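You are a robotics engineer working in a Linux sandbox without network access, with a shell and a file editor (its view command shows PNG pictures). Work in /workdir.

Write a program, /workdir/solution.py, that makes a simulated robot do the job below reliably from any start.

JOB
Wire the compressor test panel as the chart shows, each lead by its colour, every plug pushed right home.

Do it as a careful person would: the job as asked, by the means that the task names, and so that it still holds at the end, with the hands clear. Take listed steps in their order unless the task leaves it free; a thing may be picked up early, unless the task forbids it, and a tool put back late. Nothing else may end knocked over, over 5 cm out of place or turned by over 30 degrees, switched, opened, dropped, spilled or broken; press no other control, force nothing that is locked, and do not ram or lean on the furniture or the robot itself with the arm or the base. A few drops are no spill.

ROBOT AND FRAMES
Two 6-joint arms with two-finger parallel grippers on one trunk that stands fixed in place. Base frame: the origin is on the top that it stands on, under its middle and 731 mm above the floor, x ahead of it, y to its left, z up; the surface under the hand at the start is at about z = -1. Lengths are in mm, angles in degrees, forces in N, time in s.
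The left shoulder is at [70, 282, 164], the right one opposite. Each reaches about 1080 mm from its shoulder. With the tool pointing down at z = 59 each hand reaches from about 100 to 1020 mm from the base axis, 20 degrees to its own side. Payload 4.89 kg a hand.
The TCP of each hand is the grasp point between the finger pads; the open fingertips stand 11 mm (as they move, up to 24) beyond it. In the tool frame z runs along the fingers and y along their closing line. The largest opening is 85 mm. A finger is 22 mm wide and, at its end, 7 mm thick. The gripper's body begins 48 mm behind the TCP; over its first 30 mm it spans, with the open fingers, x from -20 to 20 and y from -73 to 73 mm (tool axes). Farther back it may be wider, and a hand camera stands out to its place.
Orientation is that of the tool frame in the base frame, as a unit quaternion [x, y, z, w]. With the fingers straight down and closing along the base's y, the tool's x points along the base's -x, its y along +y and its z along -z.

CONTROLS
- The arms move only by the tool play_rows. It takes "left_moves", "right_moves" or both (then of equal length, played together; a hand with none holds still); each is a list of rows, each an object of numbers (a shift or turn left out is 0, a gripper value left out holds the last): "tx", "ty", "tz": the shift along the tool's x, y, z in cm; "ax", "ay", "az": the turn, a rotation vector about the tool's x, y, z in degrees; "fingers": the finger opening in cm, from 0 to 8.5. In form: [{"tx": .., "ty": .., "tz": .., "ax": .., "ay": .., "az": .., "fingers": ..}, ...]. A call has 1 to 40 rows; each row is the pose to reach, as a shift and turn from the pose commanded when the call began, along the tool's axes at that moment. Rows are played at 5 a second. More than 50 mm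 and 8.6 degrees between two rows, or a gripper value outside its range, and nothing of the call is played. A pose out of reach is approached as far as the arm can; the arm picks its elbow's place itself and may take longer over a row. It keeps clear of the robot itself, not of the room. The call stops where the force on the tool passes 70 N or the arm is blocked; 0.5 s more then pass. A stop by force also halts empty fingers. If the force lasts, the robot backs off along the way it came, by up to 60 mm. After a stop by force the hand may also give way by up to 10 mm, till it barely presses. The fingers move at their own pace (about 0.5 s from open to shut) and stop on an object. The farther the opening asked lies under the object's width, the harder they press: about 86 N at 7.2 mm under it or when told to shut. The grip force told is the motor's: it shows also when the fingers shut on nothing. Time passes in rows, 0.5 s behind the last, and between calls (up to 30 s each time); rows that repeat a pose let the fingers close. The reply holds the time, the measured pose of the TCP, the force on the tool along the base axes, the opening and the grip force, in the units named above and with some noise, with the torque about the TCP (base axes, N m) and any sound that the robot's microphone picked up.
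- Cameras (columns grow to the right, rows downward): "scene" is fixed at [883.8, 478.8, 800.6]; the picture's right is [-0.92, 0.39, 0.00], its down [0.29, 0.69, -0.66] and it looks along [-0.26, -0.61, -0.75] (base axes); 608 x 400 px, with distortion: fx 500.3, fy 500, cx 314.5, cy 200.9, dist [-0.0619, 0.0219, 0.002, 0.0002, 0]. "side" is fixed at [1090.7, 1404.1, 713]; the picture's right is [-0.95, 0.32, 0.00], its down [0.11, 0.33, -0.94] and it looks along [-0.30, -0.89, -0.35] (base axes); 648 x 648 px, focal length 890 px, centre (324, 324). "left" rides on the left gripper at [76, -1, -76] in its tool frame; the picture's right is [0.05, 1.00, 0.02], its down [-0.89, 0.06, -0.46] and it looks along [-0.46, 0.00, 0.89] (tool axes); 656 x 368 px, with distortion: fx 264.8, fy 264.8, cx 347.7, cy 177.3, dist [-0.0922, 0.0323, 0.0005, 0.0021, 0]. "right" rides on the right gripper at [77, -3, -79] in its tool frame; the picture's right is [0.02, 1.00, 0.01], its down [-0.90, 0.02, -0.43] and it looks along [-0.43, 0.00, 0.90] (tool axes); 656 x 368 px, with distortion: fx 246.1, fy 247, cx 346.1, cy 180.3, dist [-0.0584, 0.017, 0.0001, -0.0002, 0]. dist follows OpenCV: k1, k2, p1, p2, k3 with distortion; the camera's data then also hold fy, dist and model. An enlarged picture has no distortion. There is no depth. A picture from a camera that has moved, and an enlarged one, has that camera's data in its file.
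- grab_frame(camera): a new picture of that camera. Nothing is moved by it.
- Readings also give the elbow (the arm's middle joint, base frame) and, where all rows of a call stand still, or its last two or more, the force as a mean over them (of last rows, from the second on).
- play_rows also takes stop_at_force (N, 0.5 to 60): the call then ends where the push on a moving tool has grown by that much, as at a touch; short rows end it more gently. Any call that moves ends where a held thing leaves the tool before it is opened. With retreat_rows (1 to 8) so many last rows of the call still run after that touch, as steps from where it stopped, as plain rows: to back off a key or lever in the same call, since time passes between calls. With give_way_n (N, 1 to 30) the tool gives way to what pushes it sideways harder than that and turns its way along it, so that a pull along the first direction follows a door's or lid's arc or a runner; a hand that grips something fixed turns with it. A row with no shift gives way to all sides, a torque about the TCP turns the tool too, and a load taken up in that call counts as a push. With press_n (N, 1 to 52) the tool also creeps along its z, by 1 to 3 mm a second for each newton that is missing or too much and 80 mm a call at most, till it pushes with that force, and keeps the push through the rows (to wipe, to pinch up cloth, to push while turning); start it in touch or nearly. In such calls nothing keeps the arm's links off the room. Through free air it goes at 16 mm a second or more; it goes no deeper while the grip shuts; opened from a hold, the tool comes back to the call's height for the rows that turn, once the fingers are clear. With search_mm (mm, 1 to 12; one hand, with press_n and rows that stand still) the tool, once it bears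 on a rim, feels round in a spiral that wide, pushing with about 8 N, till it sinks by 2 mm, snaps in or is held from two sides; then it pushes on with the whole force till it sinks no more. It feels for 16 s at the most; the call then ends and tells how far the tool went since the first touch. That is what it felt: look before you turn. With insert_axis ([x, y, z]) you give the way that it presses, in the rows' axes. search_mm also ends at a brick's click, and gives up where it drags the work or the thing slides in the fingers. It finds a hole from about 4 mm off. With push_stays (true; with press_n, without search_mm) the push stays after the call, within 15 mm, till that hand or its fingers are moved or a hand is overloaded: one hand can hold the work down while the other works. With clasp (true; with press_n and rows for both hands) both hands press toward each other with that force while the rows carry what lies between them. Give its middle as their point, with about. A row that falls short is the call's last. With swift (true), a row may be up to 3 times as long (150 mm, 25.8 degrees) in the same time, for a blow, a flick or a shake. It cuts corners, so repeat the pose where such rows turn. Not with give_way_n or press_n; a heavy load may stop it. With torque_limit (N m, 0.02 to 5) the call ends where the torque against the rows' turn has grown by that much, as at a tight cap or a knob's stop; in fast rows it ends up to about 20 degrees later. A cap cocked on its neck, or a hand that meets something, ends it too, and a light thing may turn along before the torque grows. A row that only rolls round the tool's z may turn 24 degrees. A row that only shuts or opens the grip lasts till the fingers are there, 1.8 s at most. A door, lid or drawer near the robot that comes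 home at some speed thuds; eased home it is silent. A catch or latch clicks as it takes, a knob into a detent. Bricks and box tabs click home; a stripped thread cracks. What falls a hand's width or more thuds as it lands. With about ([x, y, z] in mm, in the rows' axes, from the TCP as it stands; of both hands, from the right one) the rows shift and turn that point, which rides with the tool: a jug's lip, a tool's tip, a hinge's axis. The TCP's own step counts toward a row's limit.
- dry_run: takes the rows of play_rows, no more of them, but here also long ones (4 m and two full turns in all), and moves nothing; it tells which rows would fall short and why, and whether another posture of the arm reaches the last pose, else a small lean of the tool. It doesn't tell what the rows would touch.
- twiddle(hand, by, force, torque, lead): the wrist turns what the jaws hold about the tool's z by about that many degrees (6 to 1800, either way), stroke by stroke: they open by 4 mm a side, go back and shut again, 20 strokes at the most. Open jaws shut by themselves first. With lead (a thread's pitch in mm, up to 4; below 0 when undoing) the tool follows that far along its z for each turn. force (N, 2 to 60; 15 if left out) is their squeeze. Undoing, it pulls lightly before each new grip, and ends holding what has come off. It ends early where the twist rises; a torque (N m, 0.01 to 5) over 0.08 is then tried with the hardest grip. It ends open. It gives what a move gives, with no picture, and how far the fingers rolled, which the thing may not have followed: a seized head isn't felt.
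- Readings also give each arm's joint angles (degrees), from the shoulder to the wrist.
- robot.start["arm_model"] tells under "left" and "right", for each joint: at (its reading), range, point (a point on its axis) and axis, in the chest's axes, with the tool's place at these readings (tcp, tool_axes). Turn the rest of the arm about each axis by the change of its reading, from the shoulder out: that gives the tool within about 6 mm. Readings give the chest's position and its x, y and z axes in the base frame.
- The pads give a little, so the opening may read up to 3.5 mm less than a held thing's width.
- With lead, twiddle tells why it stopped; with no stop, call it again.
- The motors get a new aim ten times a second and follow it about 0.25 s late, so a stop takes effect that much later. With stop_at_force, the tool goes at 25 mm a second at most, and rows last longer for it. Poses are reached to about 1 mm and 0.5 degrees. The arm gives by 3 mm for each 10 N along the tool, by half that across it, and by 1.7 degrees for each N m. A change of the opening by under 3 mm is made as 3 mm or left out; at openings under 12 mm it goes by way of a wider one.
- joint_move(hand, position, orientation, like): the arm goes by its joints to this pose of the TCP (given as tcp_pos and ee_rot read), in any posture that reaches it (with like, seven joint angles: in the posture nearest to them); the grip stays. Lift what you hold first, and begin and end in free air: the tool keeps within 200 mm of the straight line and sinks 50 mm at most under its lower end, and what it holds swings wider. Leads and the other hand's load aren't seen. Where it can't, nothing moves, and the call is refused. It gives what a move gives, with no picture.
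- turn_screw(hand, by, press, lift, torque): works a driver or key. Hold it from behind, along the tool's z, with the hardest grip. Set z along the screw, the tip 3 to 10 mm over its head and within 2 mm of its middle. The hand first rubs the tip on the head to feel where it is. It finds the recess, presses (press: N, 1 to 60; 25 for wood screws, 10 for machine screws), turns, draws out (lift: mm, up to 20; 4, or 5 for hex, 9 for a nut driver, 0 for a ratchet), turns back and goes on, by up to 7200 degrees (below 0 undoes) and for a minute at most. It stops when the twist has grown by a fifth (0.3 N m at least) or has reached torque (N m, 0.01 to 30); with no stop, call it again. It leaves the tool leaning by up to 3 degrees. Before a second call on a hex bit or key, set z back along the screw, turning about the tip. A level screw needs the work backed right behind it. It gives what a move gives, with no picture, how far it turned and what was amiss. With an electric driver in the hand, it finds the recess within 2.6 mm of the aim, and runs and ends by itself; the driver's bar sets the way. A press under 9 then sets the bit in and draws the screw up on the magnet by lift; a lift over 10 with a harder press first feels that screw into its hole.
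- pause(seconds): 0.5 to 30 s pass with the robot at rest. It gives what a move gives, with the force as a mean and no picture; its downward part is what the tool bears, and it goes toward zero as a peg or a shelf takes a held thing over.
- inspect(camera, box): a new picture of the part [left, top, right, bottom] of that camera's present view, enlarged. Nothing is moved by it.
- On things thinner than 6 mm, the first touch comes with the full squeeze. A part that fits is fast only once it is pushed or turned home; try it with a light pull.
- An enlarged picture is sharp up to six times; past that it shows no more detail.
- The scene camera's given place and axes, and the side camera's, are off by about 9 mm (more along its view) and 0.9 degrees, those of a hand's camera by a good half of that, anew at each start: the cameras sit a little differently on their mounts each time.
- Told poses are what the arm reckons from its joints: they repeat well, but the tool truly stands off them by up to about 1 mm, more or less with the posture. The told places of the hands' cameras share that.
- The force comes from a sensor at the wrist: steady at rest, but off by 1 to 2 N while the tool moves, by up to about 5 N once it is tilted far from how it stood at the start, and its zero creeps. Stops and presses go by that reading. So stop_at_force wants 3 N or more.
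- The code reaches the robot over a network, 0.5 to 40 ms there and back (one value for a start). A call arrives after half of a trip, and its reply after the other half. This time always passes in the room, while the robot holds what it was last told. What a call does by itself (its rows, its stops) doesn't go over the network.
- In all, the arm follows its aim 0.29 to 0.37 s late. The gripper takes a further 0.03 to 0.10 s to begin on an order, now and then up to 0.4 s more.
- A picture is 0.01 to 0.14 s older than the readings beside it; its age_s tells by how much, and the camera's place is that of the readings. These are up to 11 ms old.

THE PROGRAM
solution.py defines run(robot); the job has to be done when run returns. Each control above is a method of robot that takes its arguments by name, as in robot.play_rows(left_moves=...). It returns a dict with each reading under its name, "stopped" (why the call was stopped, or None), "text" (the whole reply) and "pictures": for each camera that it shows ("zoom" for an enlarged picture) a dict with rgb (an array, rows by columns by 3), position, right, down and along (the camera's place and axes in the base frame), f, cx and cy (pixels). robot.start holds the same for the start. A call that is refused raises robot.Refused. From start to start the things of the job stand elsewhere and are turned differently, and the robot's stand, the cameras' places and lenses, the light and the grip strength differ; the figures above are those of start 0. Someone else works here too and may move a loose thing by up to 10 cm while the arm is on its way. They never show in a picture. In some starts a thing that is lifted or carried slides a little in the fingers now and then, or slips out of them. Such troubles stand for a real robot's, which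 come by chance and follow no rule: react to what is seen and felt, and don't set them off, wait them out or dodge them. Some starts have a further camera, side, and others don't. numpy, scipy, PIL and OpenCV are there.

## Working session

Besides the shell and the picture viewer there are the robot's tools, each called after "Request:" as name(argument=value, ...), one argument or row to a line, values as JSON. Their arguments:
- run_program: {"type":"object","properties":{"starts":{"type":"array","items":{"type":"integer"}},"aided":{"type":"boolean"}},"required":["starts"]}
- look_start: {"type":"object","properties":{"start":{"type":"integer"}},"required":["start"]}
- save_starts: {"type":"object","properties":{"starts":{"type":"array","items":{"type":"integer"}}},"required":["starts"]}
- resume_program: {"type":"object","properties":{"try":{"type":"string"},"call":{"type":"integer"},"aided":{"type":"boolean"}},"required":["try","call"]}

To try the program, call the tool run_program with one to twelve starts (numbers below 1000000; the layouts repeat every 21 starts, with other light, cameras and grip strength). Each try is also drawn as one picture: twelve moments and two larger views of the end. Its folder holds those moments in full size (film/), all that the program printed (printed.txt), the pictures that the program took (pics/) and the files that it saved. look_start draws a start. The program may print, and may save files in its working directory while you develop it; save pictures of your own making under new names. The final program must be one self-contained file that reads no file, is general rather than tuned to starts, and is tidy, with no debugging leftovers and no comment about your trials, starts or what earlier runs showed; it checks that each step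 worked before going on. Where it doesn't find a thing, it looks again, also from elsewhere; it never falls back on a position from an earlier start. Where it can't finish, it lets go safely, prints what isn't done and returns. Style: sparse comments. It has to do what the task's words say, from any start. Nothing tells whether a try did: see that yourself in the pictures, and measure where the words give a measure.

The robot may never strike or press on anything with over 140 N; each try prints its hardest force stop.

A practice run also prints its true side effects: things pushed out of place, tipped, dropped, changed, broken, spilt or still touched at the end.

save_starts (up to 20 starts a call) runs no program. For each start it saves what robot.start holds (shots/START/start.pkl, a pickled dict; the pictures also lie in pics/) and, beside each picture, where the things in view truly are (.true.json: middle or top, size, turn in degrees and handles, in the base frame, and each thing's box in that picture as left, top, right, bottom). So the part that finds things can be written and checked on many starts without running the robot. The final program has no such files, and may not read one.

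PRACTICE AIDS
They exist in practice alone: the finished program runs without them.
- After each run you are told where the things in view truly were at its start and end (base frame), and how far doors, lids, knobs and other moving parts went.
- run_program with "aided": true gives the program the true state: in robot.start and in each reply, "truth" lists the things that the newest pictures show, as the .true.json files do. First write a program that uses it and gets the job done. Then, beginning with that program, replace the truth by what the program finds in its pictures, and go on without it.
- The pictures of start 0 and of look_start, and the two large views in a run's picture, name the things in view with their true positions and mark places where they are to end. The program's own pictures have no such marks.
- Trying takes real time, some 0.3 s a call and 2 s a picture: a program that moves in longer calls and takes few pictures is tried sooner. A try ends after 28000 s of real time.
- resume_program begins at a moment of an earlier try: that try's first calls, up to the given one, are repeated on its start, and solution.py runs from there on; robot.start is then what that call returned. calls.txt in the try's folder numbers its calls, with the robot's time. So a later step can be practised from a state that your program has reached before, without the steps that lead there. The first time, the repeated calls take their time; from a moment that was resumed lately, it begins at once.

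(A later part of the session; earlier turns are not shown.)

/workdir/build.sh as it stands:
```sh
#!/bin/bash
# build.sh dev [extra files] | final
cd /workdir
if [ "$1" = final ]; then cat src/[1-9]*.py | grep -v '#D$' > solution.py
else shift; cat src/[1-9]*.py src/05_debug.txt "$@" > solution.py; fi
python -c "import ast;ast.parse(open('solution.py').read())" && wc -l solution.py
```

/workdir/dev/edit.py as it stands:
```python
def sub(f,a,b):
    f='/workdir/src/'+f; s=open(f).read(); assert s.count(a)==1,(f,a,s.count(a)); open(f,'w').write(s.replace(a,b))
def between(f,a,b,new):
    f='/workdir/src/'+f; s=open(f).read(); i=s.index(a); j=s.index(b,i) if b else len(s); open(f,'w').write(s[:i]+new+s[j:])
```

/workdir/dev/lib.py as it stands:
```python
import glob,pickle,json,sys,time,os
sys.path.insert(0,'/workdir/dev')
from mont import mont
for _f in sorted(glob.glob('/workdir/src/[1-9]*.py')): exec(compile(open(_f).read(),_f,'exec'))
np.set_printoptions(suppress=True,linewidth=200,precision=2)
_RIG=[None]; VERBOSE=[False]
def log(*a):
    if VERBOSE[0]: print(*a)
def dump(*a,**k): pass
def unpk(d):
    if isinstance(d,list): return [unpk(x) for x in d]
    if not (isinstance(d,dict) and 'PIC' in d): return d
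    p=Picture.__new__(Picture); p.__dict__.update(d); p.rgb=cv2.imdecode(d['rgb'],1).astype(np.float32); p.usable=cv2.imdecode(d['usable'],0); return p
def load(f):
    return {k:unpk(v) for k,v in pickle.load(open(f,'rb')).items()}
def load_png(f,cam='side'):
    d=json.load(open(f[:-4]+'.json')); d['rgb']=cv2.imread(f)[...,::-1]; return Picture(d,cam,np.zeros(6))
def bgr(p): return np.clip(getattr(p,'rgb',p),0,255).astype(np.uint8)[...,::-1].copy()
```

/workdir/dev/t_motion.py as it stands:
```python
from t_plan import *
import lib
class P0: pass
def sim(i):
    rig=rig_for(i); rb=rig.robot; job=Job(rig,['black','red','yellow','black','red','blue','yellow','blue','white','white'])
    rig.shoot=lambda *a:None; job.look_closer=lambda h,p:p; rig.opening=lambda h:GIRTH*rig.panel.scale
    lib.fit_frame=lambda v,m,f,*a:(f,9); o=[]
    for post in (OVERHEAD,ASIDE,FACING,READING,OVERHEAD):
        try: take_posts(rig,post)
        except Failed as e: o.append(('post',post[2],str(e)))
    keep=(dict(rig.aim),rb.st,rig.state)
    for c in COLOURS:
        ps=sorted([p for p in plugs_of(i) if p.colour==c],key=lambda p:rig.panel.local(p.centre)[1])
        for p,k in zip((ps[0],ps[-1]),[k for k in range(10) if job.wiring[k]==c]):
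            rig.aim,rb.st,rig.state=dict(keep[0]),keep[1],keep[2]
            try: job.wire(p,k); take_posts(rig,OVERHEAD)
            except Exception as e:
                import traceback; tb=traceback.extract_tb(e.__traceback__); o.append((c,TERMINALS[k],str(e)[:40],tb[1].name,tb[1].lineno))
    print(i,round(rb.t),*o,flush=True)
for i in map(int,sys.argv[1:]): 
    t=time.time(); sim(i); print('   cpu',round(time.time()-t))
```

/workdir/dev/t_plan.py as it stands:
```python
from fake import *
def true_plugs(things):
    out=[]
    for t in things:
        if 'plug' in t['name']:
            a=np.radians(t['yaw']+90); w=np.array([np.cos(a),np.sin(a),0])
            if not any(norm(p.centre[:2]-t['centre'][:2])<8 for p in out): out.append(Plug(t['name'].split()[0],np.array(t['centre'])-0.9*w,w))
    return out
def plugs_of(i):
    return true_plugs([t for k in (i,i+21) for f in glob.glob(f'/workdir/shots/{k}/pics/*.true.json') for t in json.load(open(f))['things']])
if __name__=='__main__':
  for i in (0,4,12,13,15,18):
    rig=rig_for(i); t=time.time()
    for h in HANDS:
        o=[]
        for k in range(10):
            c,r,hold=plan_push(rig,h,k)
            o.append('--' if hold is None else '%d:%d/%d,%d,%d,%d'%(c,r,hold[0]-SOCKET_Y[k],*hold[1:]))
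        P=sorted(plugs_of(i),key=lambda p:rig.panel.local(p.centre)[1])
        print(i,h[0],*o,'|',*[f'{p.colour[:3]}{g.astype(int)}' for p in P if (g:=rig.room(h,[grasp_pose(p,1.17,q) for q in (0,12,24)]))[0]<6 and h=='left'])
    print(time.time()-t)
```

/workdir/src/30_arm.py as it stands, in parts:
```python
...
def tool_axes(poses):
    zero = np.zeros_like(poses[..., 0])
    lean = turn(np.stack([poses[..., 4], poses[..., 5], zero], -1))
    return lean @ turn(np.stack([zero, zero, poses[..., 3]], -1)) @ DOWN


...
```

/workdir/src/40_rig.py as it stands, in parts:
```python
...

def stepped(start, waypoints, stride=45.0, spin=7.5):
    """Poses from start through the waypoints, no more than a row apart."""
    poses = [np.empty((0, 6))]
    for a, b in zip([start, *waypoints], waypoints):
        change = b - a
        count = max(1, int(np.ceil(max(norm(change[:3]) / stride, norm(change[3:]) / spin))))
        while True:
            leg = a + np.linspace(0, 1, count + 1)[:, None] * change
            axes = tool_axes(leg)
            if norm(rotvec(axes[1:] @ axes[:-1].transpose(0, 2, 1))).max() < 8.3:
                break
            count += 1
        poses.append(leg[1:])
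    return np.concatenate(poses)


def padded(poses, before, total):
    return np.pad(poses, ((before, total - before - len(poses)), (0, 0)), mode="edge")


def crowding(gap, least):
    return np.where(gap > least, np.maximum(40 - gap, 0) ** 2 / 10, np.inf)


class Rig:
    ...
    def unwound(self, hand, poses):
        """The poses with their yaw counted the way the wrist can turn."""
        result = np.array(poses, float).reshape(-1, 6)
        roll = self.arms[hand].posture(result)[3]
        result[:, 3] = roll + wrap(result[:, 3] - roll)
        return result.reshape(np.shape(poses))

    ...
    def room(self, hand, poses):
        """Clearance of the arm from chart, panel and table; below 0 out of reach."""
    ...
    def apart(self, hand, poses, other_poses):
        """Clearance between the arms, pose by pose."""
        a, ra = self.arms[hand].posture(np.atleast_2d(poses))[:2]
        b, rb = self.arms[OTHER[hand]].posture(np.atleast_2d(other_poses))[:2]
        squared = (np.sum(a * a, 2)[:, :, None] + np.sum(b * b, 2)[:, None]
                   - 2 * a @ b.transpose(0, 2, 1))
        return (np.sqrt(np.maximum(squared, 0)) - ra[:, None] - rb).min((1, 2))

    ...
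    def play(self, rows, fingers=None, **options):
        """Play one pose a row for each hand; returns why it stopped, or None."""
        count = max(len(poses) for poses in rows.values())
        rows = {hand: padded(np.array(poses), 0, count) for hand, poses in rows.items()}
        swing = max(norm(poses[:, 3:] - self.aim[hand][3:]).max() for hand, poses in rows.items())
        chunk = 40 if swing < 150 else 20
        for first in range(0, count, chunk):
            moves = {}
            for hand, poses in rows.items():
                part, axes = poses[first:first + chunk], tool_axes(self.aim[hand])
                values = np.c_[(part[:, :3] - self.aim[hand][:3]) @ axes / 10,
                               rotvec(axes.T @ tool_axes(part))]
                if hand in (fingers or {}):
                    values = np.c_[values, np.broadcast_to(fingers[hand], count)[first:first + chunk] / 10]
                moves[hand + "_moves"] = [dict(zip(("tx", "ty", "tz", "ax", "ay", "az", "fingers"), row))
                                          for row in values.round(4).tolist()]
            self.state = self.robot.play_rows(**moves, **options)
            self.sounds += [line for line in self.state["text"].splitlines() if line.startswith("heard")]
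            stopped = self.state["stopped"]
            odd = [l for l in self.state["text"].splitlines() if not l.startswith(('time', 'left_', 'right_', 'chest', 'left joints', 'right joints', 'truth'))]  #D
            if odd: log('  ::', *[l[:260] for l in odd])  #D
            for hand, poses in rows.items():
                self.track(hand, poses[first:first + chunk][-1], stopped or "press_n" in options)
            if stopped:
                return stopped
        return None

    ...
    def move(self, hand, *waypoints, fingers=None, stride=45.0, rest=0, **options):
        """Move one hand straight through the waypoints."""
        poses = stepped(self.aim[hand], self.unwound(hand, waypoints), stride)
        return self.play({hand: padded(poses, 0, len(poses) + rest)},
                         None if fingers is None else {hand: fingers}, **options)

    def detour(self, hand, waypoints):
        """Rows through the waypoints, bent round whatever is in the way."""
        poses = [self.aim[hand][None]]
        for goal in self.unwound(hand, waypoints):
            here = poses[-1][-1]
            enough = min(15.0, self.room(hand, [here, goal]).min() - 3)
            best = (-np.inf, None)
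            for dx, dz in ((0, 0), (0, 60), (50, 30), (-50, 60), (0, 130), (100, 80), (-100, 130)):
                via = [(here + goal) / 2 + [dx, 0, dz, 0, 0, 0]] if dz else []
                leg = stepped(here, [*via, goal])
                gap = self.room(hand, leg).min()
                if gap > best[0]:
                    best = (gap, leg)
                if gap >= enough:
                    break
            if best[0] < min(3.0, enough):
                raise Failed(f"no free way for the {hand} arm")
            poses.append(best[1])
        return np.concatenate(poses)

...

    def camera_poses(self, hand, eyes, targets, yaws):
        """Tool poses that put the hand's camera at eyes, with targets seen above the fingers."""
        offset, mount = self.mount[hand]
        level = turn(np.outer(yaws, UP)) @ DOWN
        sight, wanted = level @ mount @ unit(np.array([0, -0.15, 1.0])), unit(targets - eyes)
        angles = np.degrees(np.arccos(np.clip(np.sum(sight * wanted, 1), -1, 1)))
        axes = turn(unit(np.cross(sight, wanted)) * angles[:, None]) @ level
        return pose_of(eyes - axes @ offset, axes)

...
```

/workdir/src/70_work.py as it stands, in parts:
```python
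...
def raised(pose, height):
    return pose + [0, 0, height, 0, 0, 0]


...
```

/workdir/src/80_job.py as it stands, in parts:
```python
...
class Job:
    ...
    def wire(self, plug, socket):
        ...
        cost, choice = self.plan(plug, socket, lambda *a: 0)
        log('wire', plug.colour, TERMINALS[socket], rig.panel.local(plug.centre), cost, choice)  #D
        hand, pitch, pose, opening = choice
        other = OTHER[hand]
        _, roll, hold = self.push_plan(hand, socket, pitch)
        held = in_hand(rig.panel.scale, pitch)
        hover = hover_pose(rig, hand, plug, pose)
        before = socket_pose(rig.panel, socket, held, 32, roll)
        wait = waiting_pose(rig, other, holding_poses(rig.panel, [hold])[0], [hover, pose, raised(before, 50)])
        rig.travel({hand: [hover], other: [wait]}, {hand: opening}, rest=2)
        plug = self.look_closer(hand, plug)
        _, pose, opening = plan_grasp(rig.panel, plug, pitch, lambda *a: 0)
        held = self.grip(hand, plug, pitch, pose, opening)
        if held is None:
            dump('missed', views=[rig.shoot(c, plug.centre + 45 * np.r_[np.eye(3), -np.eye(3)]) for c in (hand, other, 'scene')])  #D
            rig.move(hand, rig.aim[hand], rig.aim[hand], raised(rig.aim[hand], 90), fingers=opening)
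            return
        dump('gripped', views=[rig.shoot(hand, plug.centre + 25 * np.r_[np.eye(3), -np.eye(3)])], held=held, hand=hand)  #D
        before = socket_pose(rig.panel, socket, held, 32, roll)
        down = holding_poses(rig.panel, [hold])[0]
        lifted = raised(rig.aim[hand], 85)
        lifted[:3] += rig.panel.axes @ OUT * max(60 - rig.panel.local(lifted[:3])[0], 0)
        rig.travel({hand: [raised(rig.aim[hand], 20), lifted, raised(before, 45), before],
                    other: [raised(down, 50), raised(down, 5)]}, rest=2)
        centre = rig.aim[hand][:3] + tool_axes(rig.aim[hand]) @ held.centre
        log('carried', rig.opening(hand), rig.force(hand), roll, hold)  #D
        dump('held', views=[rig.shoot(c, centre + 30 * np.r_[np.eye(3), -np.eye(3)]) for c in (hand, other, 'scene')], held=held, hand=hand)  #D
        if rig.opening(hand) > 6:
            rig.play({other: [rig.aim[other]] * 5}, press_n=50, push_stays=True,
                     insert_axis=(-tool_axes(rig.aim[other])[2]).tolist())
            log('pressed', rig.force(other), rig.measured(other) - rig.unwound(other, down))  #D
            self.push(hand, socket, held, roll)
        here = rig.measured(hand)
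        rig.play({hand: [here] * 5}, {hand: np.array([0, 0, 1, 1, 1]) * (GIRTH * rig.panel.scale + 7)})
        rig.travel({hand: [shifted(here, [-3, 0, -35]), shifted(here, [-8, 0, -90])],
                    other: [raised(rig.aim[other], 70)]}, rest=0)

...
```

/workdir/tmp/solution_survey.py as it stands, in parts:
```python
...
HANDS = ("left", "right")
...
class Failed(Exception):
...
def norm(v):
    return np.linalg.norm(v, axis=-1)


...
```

```bash
cd /workdir/dev && python - <<'E'
from edit import *
between('40_rig.py','def stepped','def crowding','''def stepped(start, waypoints, stride=45.0, spin=7.5):
    """Poses, or pairs of them, from start through the waypoints, no more than a row apart."""
    poses = []
    for a, b in zip([start, *waypoints], waypoints):
        size = max(norm((b - a)[..., :3]).max() / stride, norm((b - a)[..., 3:]).max() / spin)
        for count in itertools.count(max(1, int(np.ceil(size)))):
            leg = np.linspace(a, b, count + 1)
            axes = tool_axes(leg)
            if np.sum(axes[1:] * axes[:-1], (-1, -2)).min() > 1 + 2 * np.cos(np.radians(8.3)):
                break
        poses.append(leg[1:])
    return np.concatenate(poses)


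def padded(poses, total):
    return np.asarray(poses)[np.minimum(np.arange(total), len(poses) - 1)]


''')
sub('40_rig.py','padded(np.array(poses), 0, count)','padded(poses, count)')
sub('40_rig.py','padded(poses, 0, len(poses) + rest)','padded(poses, len(poses) + rest)')
between('40_rig.py','    def detour','    def camera_poses','''    def clearances(self, pairs):
        left, right = pairs[:, 0], pairs[:, 1]
        return np.min([self.room("left", left), self.room("right", right), self.apart("left", left, right)], 1)

    def find_way(self, start, goal, freedom):
        """Pairs of poses that lead both arms from start to goal, searched from both ends."""
        needed = np.minimum([15, 15, 20], self.clearances(np.array([start, goal])) - 3)

        def free(a, b):
            return np.all(self.clearances(stepped(a, [b], 30)) >= needed)

        if free(start, goal):
            return [goal]
        trees, random = ([[start]], [[goal]]), np.random.default_rng(0)
        for attempt in range(900):
            own, others = trees[attempt % 2], trees[1 - attempt % 2]
            path = own[int(len(own) * random.random() ** 3)]
            step = random.normal(size=(2, 6)) * [60, 60, 50, 25, 12, 12] * freedom * min(0.5 + attempt / 100, 1.3)
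            via = path[-1] + step + (others[0][0] - path[-1]) * random.random((2, 6)) ** 2
            via[:, 2] = np.maximum(via[:, 2], np.minimum(start[:, 2], goal[:, 2]) + 20 * freedom[:, 0])
            via = np.where(random.random((2, 1)) < 0.25, path[-1], via)
            if free(path[-1], via):
                own.append(path + [via])
                nearest = min(others, key=lambda other: norm(other[-1] - via).sum())
                for other in (others[0], nearest):
                    if free(via, other[-1]):
                        return (own[-1] + other[::-1])[::-1 if attempt % 2 else 1][1:]
        raise Failed("no free way for the arms")

    def travel(self, ways, fingers=None, rest=1, carrying=None):
        """Move the hands through free air, from waypoint to waypoint together."""
        count = max(len(way) for way in ways.values())
        goals = np.stack([padded(self.unwound(hand, ways.get(hand, [self.aim[hand]])), count)
                          for hand in HANDS], 1)
        freedom = np.array([[0.3 if hand == carrying else 1.0] for hand in HANDS])
        way = [np.array([self.aim[hand] for hand in HANDS])]
        for goal in goals:
            way += self.find_way(way[-1], goal, freedom)
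        rows = stepped(way[0], way[1:])
        if len(way) > count + 1 or self.clearances(rows).min() < 3: log('  way', len(way) - 1 - count, len(rows), self.clearances(rows))  #D
        return self.play(dict(zip(HANDS, padded(rows, len(rows) + rest).swapaxes(0, 1))), fingers)

''')
sub('80_job.py','''raised(down, 5)]}, rest=2)''','''raised(down, 5)]}, rest=2, carrying=hand)''')
sub('80_job.py','''other: [raised(down, 50)''','''other: [wait, wait, raised(down, 50)''')
sub('80_job.py','''other: [raised(rig.aim[other], 70)]''','''other: [raised(rig.aim[other], 35), raised(rig.aim[other], 90)]''')
sub('80_job.py','[hover, pose, raised(before, 50)]','[hover, pose, raised(pose, 85)]')
E
sed -i 's/^def sim(i):/lib.log=lambda *a: print("     ",*a) if a[0]=="  way" else None\ndef sim(i):/' t_motion.py; python t_motion.py 3 6 12 13 15 18
```

```text
Traceback (most recent call last):
  File "/workdir/dev/t_motion.py", line 22, in <module>
    t=time.time(); sim(i); print('   cpu',round(time.time()-t))
                   ~~~^^^
  File "/workdir/dev/t_motion.py", line 10, in sim
    try: take_posts(rig,post)
         ~~~~~~~~~~^^^^^^^^^^
  File "/workdir/src/60_setup.py", line 110, in take_posts
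    rig.travel({hand: [pose] for hand, pose in chosen.items()}, fingers, rest=2)
    ~~~~~~~~~~^^^^^^^^^^^^^^^^^^^^^^^^^^^^^^^^^^^^^^^^^^^^^^^^^^^^^^^^^^^^^^^^^^
  File "/workdir/src/40_rig.py", line 170, in travel
    way += self.find_way(way[-1], goal, freedom)
           ~~~~~~~~~~~~~^^^^^^^^^^^^^^^^^^^^^^^^
  File "/workdir/src/40_rig.py", line 144, in find_way
    if free(start, goal):
       ~~~~^^^^^^^^^^^^^
  File "/workdir/src/40_rig.py", line 142, in free
    return np.all(self.clearances(stepped(a, [b], 30)) >= needed)
                                  ~~~~~~~^^^^^^^^^^^^
  File "/workdir/src/40_rig.py", line 12, in stepped
    axes = tool_axes(leg)
  File "/workdir/src/30_arm.py", line 15, in tool_axes
    lean = turn(np.stack([poses[..., 4], poses[..., 5], zero], -1))
  File "/workdir/src/10_core.py", line 34, in turn
    return Rotation.from_rotvec(vector, degrees=True).as_matrix()
           ~~~~~~~~~~~~~~~~~~~~^^^^^^^^^^^^^^^^^^^^^^
  File "scipy/spatial/transform/_rotation.pyx", line 1280, in scipy.spatial.transform._rotation.Rotation.from_rotvec
ValueError: Expected `rot_vec` to have shape (3,) or (N, 3), got (9, 2, 3)
```

```bash
cd /workdir/dev && python - <<'E'
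from edit import *
sub('10_core.py','''    return Rotation.from_rotvec(vector, degrees=True).as_matrix()
''','''    matrices = Rotation.from_rotvec(np.reshape(vector, (-1, 3)), degrees=True).as_matrix()
    return matrices.reshape(*np.shape(vector), 3)
''')
E
python t_motion.py 3 6 12 13 15 18 | tr '\n' ';' | sed 's/  */ /g; s/cpu/\ncpu/g'
```

```text
 way 1 10 [61.88 85.71 57.23]; way 1 13 [61.88 84.08 20.31]; way 1 14 [48.34 39.63 59.55]; way 2 18 [66.1 93.85 56.93]; way 1 11 [102.47 92.57 23.6 ]; way 1 11 [92.53 79.68 36.47]; way 1 14 [114.21 92.44 65.33]; way 2 14 [99.96 90.66 26.52]; way 1 13 [116.3 67.86 65.84];3 270; 
cpu 6; way 1 12 [182.74 61.78 40.23]; way 1 10 [112. 50. 28.88]; way 1 11 [165.73 66.73 21. ]; way 1 10 [124.75 46.56 40.67]; way 1 12 [196.75 67.16 29.23]; way 1 9 [126.19 57.22 37.38];6 265; 
cpu 6; way 1 10 [17.91 34.12 22.83]; way 2 11 [57.4 33.55 17.25]; way 2 12 [74.65 33.55 42.53]; way 1 13 [29.88 47.99 53.56]; way 2 17 [-500. 16.38 25.62]; way 1 14 [49.06 23.91 23.86]; way 3 15 [35.53 46.35 23.66]; way 2 11 [62.63 33.55 33.89];12 259; 
cpu 13; way 1 10 [36.93 41.69 31.27]; way 2 11 [72.05 38.22 27.7 ]; way 2 9 [65.09 38.22 54.15]; way 1 12 [47.15 45.19 46.67]; way 2 15 [36.55 17.57 27.7 ]; way 1 10 [41.51 30.84 29.9 ]; way 2 14 [52. 32.38 25.57]; way 2 10 [74.45 38.22 43.14]; way 1 10 [94.27 41.64 37.64];13 260; 
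cpu 14; way 2 12 [24.33 44.9 21.34]; way 1 12 [69.87 46.35 20.54]; way 1 7 [70.79 46.35 44.04]; way 1 12 [33.18 30.47 22.91]; way 1 8 [42.69 46.35 39.93]; way 1 14 [77.04 36.34 40.56];15 236 ('red', 'R', 'cannot unpack non-iterable NoneType obje', 'wire', 48); 
cpu 9; way 1 13 [164.97 71.21 24.88]; way 4 22 [203.94 28.72 28.47]; way 2 15 [219.07 49.75 58.33]; way 3 18 [185.4 33.77 29.14]; way 2 17 [250.44 44.07 37.87]; way 4 38 [126.66 37.11 20.59]; way 1 11 [234.21 48.18 26.51]; way 1 11 [144.61 54.57 31.87];18 276; 
cpu 7;
```

```bash
cd /workdir && ./build.sh dev dev/main_aided.py
```

```text
1073 solution.py
```

Request:
run_program(
  starts=[0,3,13],
  aided=true,
)

```text
start 0: the program crashed; ended at 286 s after 279 calls; force stops 1, the hardest at 70 N; side effects: none; picture: runs/012_start0/film.png
truly, at the start (base frame, mm): black test lead middle [604.0, 94.0, 13.0]; black bullet plug middle [508.0, 70.0, 17.0], turned 101.0 degrees; black bullet plug middle [508.0, 110.0, 17.0], turned 100.0 degrees; red test lead middle [637.0, -160.0, 15.0]; red bullet plug middle [587.0, -170.0, 18.0], turned 67.0 degrees; red bullet plug middle [526.0, -198.0, 17.0], turned 92.0 degrees; yellow test lead middle [611.0, 146.0, 13.0]; yellow bullet plug middle [510.0, 143.0, 17.0], turned 88.0 degrees; yellow bullet plug middle [524.0, 176.0, 17.0], turned 58.0 degrees; blue test lead middle [626.0, -131.0, 18.0]; blue bullet plug middle [543.0, -175.0, 18.0], turned 71.0 degrees; blue bullet plug middle [527.0, -125.0, 16.0], turned 113.0 degrees; white test lead middle [614.0, -80.0, 16.0]; white bullet plug middle [514.0, -33.0, 16.0], turned 57.0 degrees; white bullet plug middle [564.0, -7.0, 16.0], turned 53.0 degrees; wiring job board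 middle [554.0, -7.0, 5.0], turned 93.0 degrees
truly, at the end (base frame, mm): black test lead middle [603.0, 91.0, 13.0]; black bullet plug middle [509.0, 67.0, 16.0], turned 91.0 degrees; black bullet plug middle [504.0, 103.0, 17.0], turned 96.0 degrees; red test lead middle [596.0, -106.0, 39.0]; red bullet plug middle [563.0, -135.0, 21.0], turned -4.0 degrees; red bullet plug middle [498.0, -148.0, 50.0], turned 98.0 degrees; yellow test lead middle [564.0, -14.0, 32.0]; yellow bullet plug middle [490.0, -115.0, 50.0], turned 99.0 degrees; yellow bullet plug middle [473.0, 55.0, 50.0], turned 101.0 degrees; blue test lead middle [490.0, 132.0, 57.0]; blue bullet plug middle [563.0, 136.0, 17.0], turned -142.0 degrees; blue bullet plug middle [475.0, 77.0, 19.0], turned -133.0 degrees; white test lead middle [516.0, 116.0, 39.0]; white bullet plug middle [459.0, 170.0, 53.0], turned 93.0 degrees; white bullet plug middle [522.0, 92.0, 22.0], turned 121.0 degrees; wiring job board middle [555.0, -6.0, 5.0], turned 93.0 degrees
Traceback (most recent call last):
  File "solution.py", line 1072, in run
    job.wire(p, k)
    ~~~~~~~~^^^^^^
  File "solution.py", line 969, in wire
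    hand, pitch, pose, opening = choice
    ^^^^^^^^^^^^^^^^^^^^^^^^^^
TypeError: cannot unpack non-iterable NoneType object

start 3: the program crashed; ended at 243 s after 244 calls; force stops 1, the hardest at 70 N; side effects: none; picture: runs/012_start3/film.png
truly, at the start (base frame, mm): black test lead middle [610.0, 108.0, 9.0]; black bullet plug middle [551.0, 68.0, 13.0], turned 97.0 degrees; black bullet plug middle [482.0, 123.0, 13.0], turned 88.0 degrees; red test lead middle [637.0, -209.0, 9.0]; red bullet plug middle [593.0, -166.0, 13.0], turned 29.0 degrees; red bullet plug middle [533.0, -212.0, 13.0], turned 49.0 degrees; yellow test lead middle [566.0, 242.0, 6.0]; yellow bullet plug middle [521.0, 166.0, 13.0], turned 118.0 degrees; yellow bullet plug middle [490.0, 171.0, 13.0], turned 155.0 degrees; blue test lead middle [617.0, -25.0, 10.0]; blue bullet plug middle [589.0, -107.0, 13.0], turned 136.0 degrees; blue bullet plug middle [545.0, -111.0, 13.0], turned 152.0 degrees; white test lead middle [592.0, -15.0, 9.0]; white bullet plug middle [502.0, -46.0, 13.0], turned 55.0 degrees; white bullet plug middle [501.0, -1.0, 13.0], turned 119.0 degrees; blue shirt middle [440.0, -507.0, 42.0], its own corners (two of the hem, then the upper outer ends) [[414.0, -417.0, 1.0], [461.0, -514.0, -1.0], [298.0, -453.0, 10.0], [486.0, -428.0, -1.0]], the middle of its top edge [430.0, -622.0, 3.0], 12% lying open
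truly, at the end (base frame, mm): black test lead middle [609.0, 116.0, 9.0]; black bullet plug middle [549.0, 68.0, 13.0], turned 97.0 degrees; black bullet plug middle [484.0, 124.0, 13.0], turned 88.0 degrees; red test lead middle [563.0, -38.0, 26.0]; red bullet plug middle [505.0, 94.0, 14.0], turned -138.0 degrees; red bullet plug middle [516.0, -169.0, 49.0], turned 103.0 degrees; yellow test lead middle [568.0, -4.0, 26.0]; yellow bullet plug middle [513.0, -133.0, 49.0], turned 104.0 degrees; yellow bullet plug middle [502.0, 145.0, 14.0], turned 31.0 degrees; blue test lead middle [565.0, 8.0, 21.0]; blue bullet plug middle [488.0, -11.0, 49.0], turned 101.0 degrees; blue bullet plug middle [471.0, 73.0, 38.0], turned 99.0 degrees; white test lead middle [567.0, -54.0, 33.0]; white bullet plug middle [526.0, -60.0, 13.0], turned -11.0 degrees; white bullet plug middle [499.0, -114.0, 31.0], turned 108.0 degrees; wiring job board middle [543.0, -6.0, 0.0], turned 102.0 degrees
Traceback (most recent call last):
  File "solution.py", line 1072, in run
    job.wire(p, k)
    ~~~~~~~~^^^^^^
  File "solution.py", line 969, in wire
    hand, pitch, pose, opening = choice
    ^^^^^^^^^^^^^^^^^^^^^^^^^^
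TypeError: cannot unpack non-iterable NoneType object

start 13: the program ran to its end; ended at 294 s after 300 calls; force stops 0; side effects: none; picture: runs/012_start13/film.png
truly, at the start (base frame, mm): black test lead middle [611.0, -90.0, 10.0]; black bullet plug middle [517.0, -97.0, 13.0], turned 68.0 degrees; black bullet plug middle [527.0, -44.0, 13.0], turned 115.0 degrees; red test lead middle [546.0, -347.0, 10.0]; red bullet plug middle [443.0, -342.0, 13.0], turned 75.0 degrees; red bullet plug middle [461.0, -323.0, 13.0], turned 87.0 degrees; yellow test lead middle [598.0, -29.0, 11.0]; yellow bullet plug middle [485.0, -6.0, 13.0], turned 89.0 degrees; yellow bullet plug middle [543.0, 21.0, 13.0], turned 70.0 degrees; blue test lead middle [563.0, -247.0, 10.0]; blue bullet plug middle [464.0, -250.0, 13.0], turned 76.0 degrees; blue bullet plug middle [472.0, -229.0, 13.0], turned 87.0 degrees; white test lead middle [557.0, -175.0, 10.0]; white bullet plug middle [459.0, -141.0, 13.0], turned 50.0 degrees; white bullet plug middle [484.0, -135.0, 13.0], turned 83.0 degrees; compressor test panel middle [385.0, -146.0, 40.0], turned 83.0 degrees
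truly, at the end (base frame, mm): black test lead middle [537.0, -217.0, 29.0]; black bullet plug middle [447.0, -289.0, 45.0], turned 90.0 degrees; black bullet plug middle [449.0, -177.0, 45.0], turned 91.0 degrees; red test lead middle [534.0, -219.0, 19.0]; red bullet plug middle [454.0, -327.0, 13.0], turned 133.0 degrees; red bullet plug middle [449.0, -146.0, 44.0], turned 91.0 degrees; yellow test lead middle [512.0, -141.0, 43.0]; yellow bullet plug middle [447.0, -226.0, 45.0], turned 89.0 degrees; yellow bullet plug middle [449.0, -66.0, 44.0], turned 91.0 degrees; blue test lead middle [522.0, -141.0, 25.0]; blue bullet plug middle [472.0, -51.0, 32.0], turned 42.0 degrees; blue bullet plug middle [465.0, -216.0, 13.0], turned 154.0 degrees; white test lead middle [516.0, -59.0, 27.0]; white bullet plug middle [458.0, -145.0, 13.0], turned 118.0 degrees; white bullet plug middle [450.0, 45.0, 45.0], turned 88.0 degrees; wiring job board middle [499.0, -158.0, 1.0], turned 83.0 degrees
[0, 2, 3, 4, 6, 9]
```

```bash
cd /workdir && ls src dev runs && wc -l src/*
```

```text
dev:
base0.py
chart0.py
edit.py
fake.py
lib.py
main_aided.py
main_outline.py
main_survey.py
main_touch.py
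mont.py
survey.py
t_board.py
t_motion.py
t_plan.py
t_plugs.py
t_reach.py
words0.py

runs:
002_start0
003_start0
004_start0
005_start0
007_start12
008_start12
009_start12
010_start12
010_start13
010_start14
010_start15
010_start18
010_start8
011_start0
012_start0
012_start13
012_start3

src:
05_debug.txt
10_core.py
20_marks.py
30_arm.py
40_rig.py
50_plugs.py
60_setup.py
70_work.py
80_job.py
   17 src/05_debug.txt
  131 src/10_core.py
  187 src/20_marks.py
   99 src/30_arm.py
  218 src/40_rig.py
   12 src/50_plugs.py
  166 src/60_setup.py
  108 src/70_work.py
  100 src/80_job.py
 1038 total
```

```bash
cd /workdir && cat src/10_core.py src/30_arm.py src/05_debug.txt build.sh
```

```text
"""Wire the compressor test panel as its chart shows.

One hand holds the loose panel down while the other pushes each plug home.
Lengths are in mm and angles in degrees. Drawings of the panel and the plugs
are in their own units; the scale is measured.
"""
import itertools

import cv2
import numpy as np
from scipy.optimize import least_squares, linear_sum_assignment
from scipy.spatial.transform import Rotation

HANDS = ("left", "right")
OTHER = {"left": "right", "right": "left"}
SIDE = {"left": 1, "right": -1}
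COLOURS = ("black", "red", "yellow", "blue", "white")
UP = np.array([0.0, 0.0, 1.0])
DOWN = np.diag([-1.0, 1.0, -1.0])
FINGERTIP = 24.0


class Failed(Exception):
    pass


# ---------------------------------------------------------------- geometry

def rot(axis, angle):
    return Rotation.from_euler(axis, angle, degrees=True).as_matrix()


def turn(vector):
    matrices = Rotation.from_rotvec(np.reshape(vector, (-1, 3)), degrees=True).as_matrix()
    return matrices.reshape(*np.shape(vector), 3)


def rotvec(matrix):
    return Rotation.from_matrix(matrix).as_rotvec(degrees=True)


def norm(v):
    return np.linalg.norm(v, axis=-1)


def unit(v):
    return v / np.maximum(norm(v), 1e-9)[..., None]


def wrap(angle):
    return (angle + 180) % 360 - 180


def blur(image, sigma):
    return cv2.GaussianBlur(image, (0, 0), sigma)


class Frame:
    """Place, heading and scale of a thing that stands level."""

    def __init__(self, origin, yaw, scale=1.0):
        self.origin = np.array(origin, float)
        self.yaw, self.scale = float(yaw), float(scale)
        c, s = np.cos(np.radians(yaw)), np.sin(np.radians(yaw))
        self.axes = np.array([[c, -s, 0], [s, c, 0], [0, 0, 1]])

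    def at(self, mm):
        return self.origin + np.asarray(mm, float) @ self.axes.T

    def drawn(self, units):
        return self.at(np.asarray(units, float) * self.scale)

    def local(self, points):
        return (points - self.origin) @ self.axes

    def vector(self):
        return np.r_[self.origin, self.yaw, self.scale]

    @staticmethod
    def of(vector):
        return Frame(vector[:3], vector[3], vector[4])


class Picture:
    """A picture and its camera; fix is the mount's error, refined in place."""

    def __init__(self, data, camera, fix):
        self.camera, self.fix = camera, fix
        self.rgb = np.asarray(data["rgb"]).astype(np.float32)
        self.told_eye = np.array(data["position"], float)
        axes = np.stack([data["right"], data["down"], data["along"]], 1)
        self.told_axes = Rotation.from_matrix(axes).as_matrix()
        self.focal = np.array([data["f"], data.get("fy", data["f"])])
        self.centre = np.array([data["cx"], data["cy"]])
        self.dist = data.get("dist")
        self.size = np.array(self.rgb.shape[1::-1])
        self.usable = np.ones(self.rgb.shape[:2], np.uint8)

    def pose(self, fix=None):
        fix = self.fix if fix is None else fix
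        return (self.told_eye + self.told_axes @ fix[:3],
                self.told_axes @ cv2.Rodrigues(np.radians(fix[3:]))[0])

    def lens(self, q):
        depth = np.maximum(q[..., 2], 1.0)
        x, y = q[..., 0] / depth, q[..., 1] / depth
        if self.dist is not None:
            k1, k2, p1, p2 = (float(k) for k in self.dist[:4])
            x, y = np.clip(x, -3, 3), np.clip(y, -3, 3)
            r = x * x + y * y
            gain = 1 + k1 * r + k2 * r * r
            x, y = (x * gain + 2 * p1 * x * y + p2 * (r + 2 * x * x),
                    y * gain + 2 * p2 * x * y + p1 * (r + 2 * y * y))
        return np.stack([x, y], -1) * self.focal + self.centre

    def project(self, points, fix=None):
        eye, axes = self.pose(fix)
        return self.lens((points - eye) @ axes)

    def sample(self, points, image=None):
        """Values at a grid of points, and where they are in view."""
        where = self.project(points).astype(np.float32)
        values = cv2.remap(self.rgb if image is None else image, where, None,
                           cv2.INTER_LINEAR, borderMode=cv2.BORDER_REPLICATE)
        return values, cv2.remap(self.usable, where, None, cv2.INTER_NEAREST) > 0


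def grid(centre, across, down, columns, rows):
    u = np.arange(columns) - (columns - 1) / 2
    v = np.arange(rows) - (rows - 1) / 2
    return centre + u[None, :, None] * across + v[:, None, None] * down


# ------------------------------------------------------------ arm geometry
# A pose is (x, y, z, yaw, lean about base x, lean about base y).

FINGER_BALLS = np.array([(0, side * y, z, radius) for side in (-1, 1) for y, z, radius in
                         ((7, 12, 15), (9, -8, 16), (20, -30, 21), (43, -62, 24), (12, -70, 30))], float)
HAND_BALLS = np.array([(85, 0, -103, 25), (52, 0, -118, 15), (-42, 0, -103, 26), (0, 0, -120, 43),
                       (0, 0, -155, 43), (0, 0, -190, 43), (0, 0, -228, 45), (0, 0, -262, 45),
                       *FINGER_BALLS])


def tool_axes(poses):
    zero = np.zeros_like(poses[..., 0])
    lean = turn(np.stack([poses[..., 4], poses[..., 5], zero], -1))
    return lean @ turn(np.stack([zero, zero, poses[..., 3]], -1)) @ DOWN


def pose_of(position, axes):
    pivot = np.cross(-UP, axes[..., 2])
    lean = unit(pivot) * np.degrees(np.arctan2(norm(pivot), -axes[..., 2, 2]))[..., None]
    spin = turn(-lean) @ axes @ DOWN
    yaw = np.degrees(np.arctan2(spin[..., 1, :1], spin[..., 0, :1]))
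    return np.concatenate([position, yaw, lean[..., :2]], -1)


class Arm:
    """Where the links are for given tool poses, elbow up and wrist forward."""

    def __init__(self, hand, start):
        model = start["arm_model"][hand]
        points = np.array(model["point"], float)
        self.side = SIDE[hand]
        inward = -self.side * np.array(model["axis"][1])
        offsets = (points - points[0]) @ inward
        flat = points - offsets[:, None] * inward
        self.base = points[0] + start["chest position"]
        self.shoulder_in, self.forearm_in, self.wrist_in = offsets[[1, 3, 5]]
        self.upper, self.fore = norm(flat[3] - flat[1]), norm(flat[4] - flat[3])
        self.link, self.tool = np.abs(np.array(model["axis"][5:7]) @ (model["tcp"] - points[5]))

    def posture(self, poses):
        """Ball centres and radii, whether each pose is in reach, and the wrist's roll."""
        axes = tool_axes(poses)
        pointing = axes[:, :, 2]
        wrist = poses[:, :3] - self.tool * pointing
        out = wrist - self.base
        radius = np.maximum(norm(out[:, :2]), self.wrist_in + 1)
        heading = np.arctan2(out[:, 1], out[:, 0]) + self.side * np.arcsin(self.wrist_in / radius)
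        ahead = np.stack([np.cos(heading), np.sin(heading), 0 * heading], 1)
        leftward = np.cross(UP, ahead)
        inward = -self.side * leftward
        hinge = np.cross(pointing, leftward)
        second = wrist - self.link * unit(hinge)
        first = second - (self.wrist_in - self.forearm_in) * inward
        run, rise = np.sum((first - self.base) * ahead, 1), first[:, 2] - self.base[2]
        span = np.hypot(run, rise)
        bend = (self.upper ** 2 + span ** 2 - self.fore ** 2) / (2 * self.upper * span)
        raised = np.arctan2(rise, run) + np.arccos(np.clip(bend, -1, 1))
        upper = self.upper * (np.cos(raised)[:, None] * ahead + np.sin(raised)[:, None] * UP)
        shoulder = self.base + self.shoulder_in * inward
        elbow = self.base + upper + self.forearm_in * inward
        links = [(shoulder, shoulder + 0.3 * upper, 7, 61), (shoulder + 0.38 * upper, shoulder + upper, 9, 57),
                 (self.base + 0 * inward, shoulder + 15 * inward, 4, 62),
                 (elbow, shoulder + upper + 15 * inward, 4, 68), (elbow, first, 10, 46),
                 (first - 15 * inward, second, 4, 48), (second - 15 * unit(hinge), wrist, 3, 46)]
        balls = [a[:, None] + np.linspace(0, 1, n)[:, None] * (b - a)[:, None] for a, b, n, _ in links]
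        balls.append(poses[:, None, :3] + np.einsum("nij,kj->nki", axes, HAND_BALLS[:, :3]))
        radii = np.concatenate([np.full(n, r) for *_, n, r in links] + [HAND_BALLS[:, 3]])
        sideways = axes[:, :, 1]
        roll = np.degrees(np.arctan2(-np.sum(sideways * hinge, 1), np.sum(sideways * leftward, 1)))
        reachable = ((span > 170) & (span < self.upper + self.fore - 22) & (norm(hinge) > 0.5)
                     & (radius > self.wrist_in + 90) & (raised < np.radians(140)))
        return np.concatenate(balls, 1), radii, reachable, roll


def finger_outline(opening):
    """Points on the fingers and their links, in the tool's frame."""
    heights, points = (0, 6, 12, 40, 47, 92), []
    for height in np.linspace(0, 92, 20):
        half = opening / 2 + np.interp(height, heights, (7, 7, 14, 14, 29, 55))
        for y in np.linspace(-half, half, 7):
            x = 11 if height < 40 else 17.5 if height > 62 and abs(y) < 26 else 13.5
            points += [(x, y, FINGERTIP - height), (-x, y, FINGERTIP - height)]
    return np.array(points)


def box_distance(points, low, high):
    return norm(np.maximum(np.maximum(np.subtract(low, points), points - np.array(high)), 0))


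def panel_distance(points, panel):
    return panel.scale * box_distance(panel.local(points) / panel.scale, (-62, -164, -60), (0, 164, PANEL_TOP))


def chart_distance(points, chart):
    sheet = chart.local(points) @ np.stack([CHART_DOWN, ACROSS, np.cross(CHART_DOWN, ACROSS)], 1)
    size = np.array([CHART_LENGTH, CHART_HALF, 0]) * chart.scale
    return box_distance(sheet, (0, -size[1], -4), size)
import pickle, time
_T0 = time.time(); _RIG = [None]; _N = [0]
np.set_printoptions(suppress=True, precision=2, linewidth=200)
def log(*a):
    with open('log.txt', 'a') as f:
        print(_RIG[0] and _RIG[0].state['time'], round(time.time() - _T0), *[round(float(x), 2) if isinstance(x, (float, np.floating)) else x for x in a], file=f)
def _pk(p):
    if isinstance(p, Picture):
        return dict({k: v for k, v in vars(p).items() if k in ('camera', 'fix', 'told_eye', 'told_axes', 'focal', 'centre', 'dist', 'size', 'truth', 'tool')}, PIC=1, rgb=cv2.imencode('.png', p.rgb.astype(np.uint8), [cv2.IMWRITE_PNG_COMPRESSION, 1])[1], usable=cv2.imencode('.png', p.usable)[1])
    if isinstance(p, (list, tuple)): return [_pk(x) for x in p]
    if isinstance(p, Plug): return dict(vars(p))
    return p
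def dump(name, **k):
    _N[0] += 1; r = _RIG[0]
    k = {a: _pk(b) for a, b in k.items()}
    k.setdefault('panel', r.panel.vector()); k.setdefault('chart', r.chart.vector()); k['aim'] = dict(r.aim); k['time'] = r.state['time']; k['measured'] = {h: r.measured(h) for h in HANDS}
    pickle.dump(k, open('d%03d_%s.pkl' % (_N[0], name), 'wb'))
#!/bin/bash
# build.sh dev [extra files] | final
cd /workdir
if [ "$1" = final ]; then cat src/[1-9]*.py | grep -v '#D$' > solution.py
else shift; cat src/[1-9]*.py src/05_debug.txt "$@" > solution.py; fi
python -c "import ast;ast.parse(open('solution.py').read())" && wc -l solution.py
```

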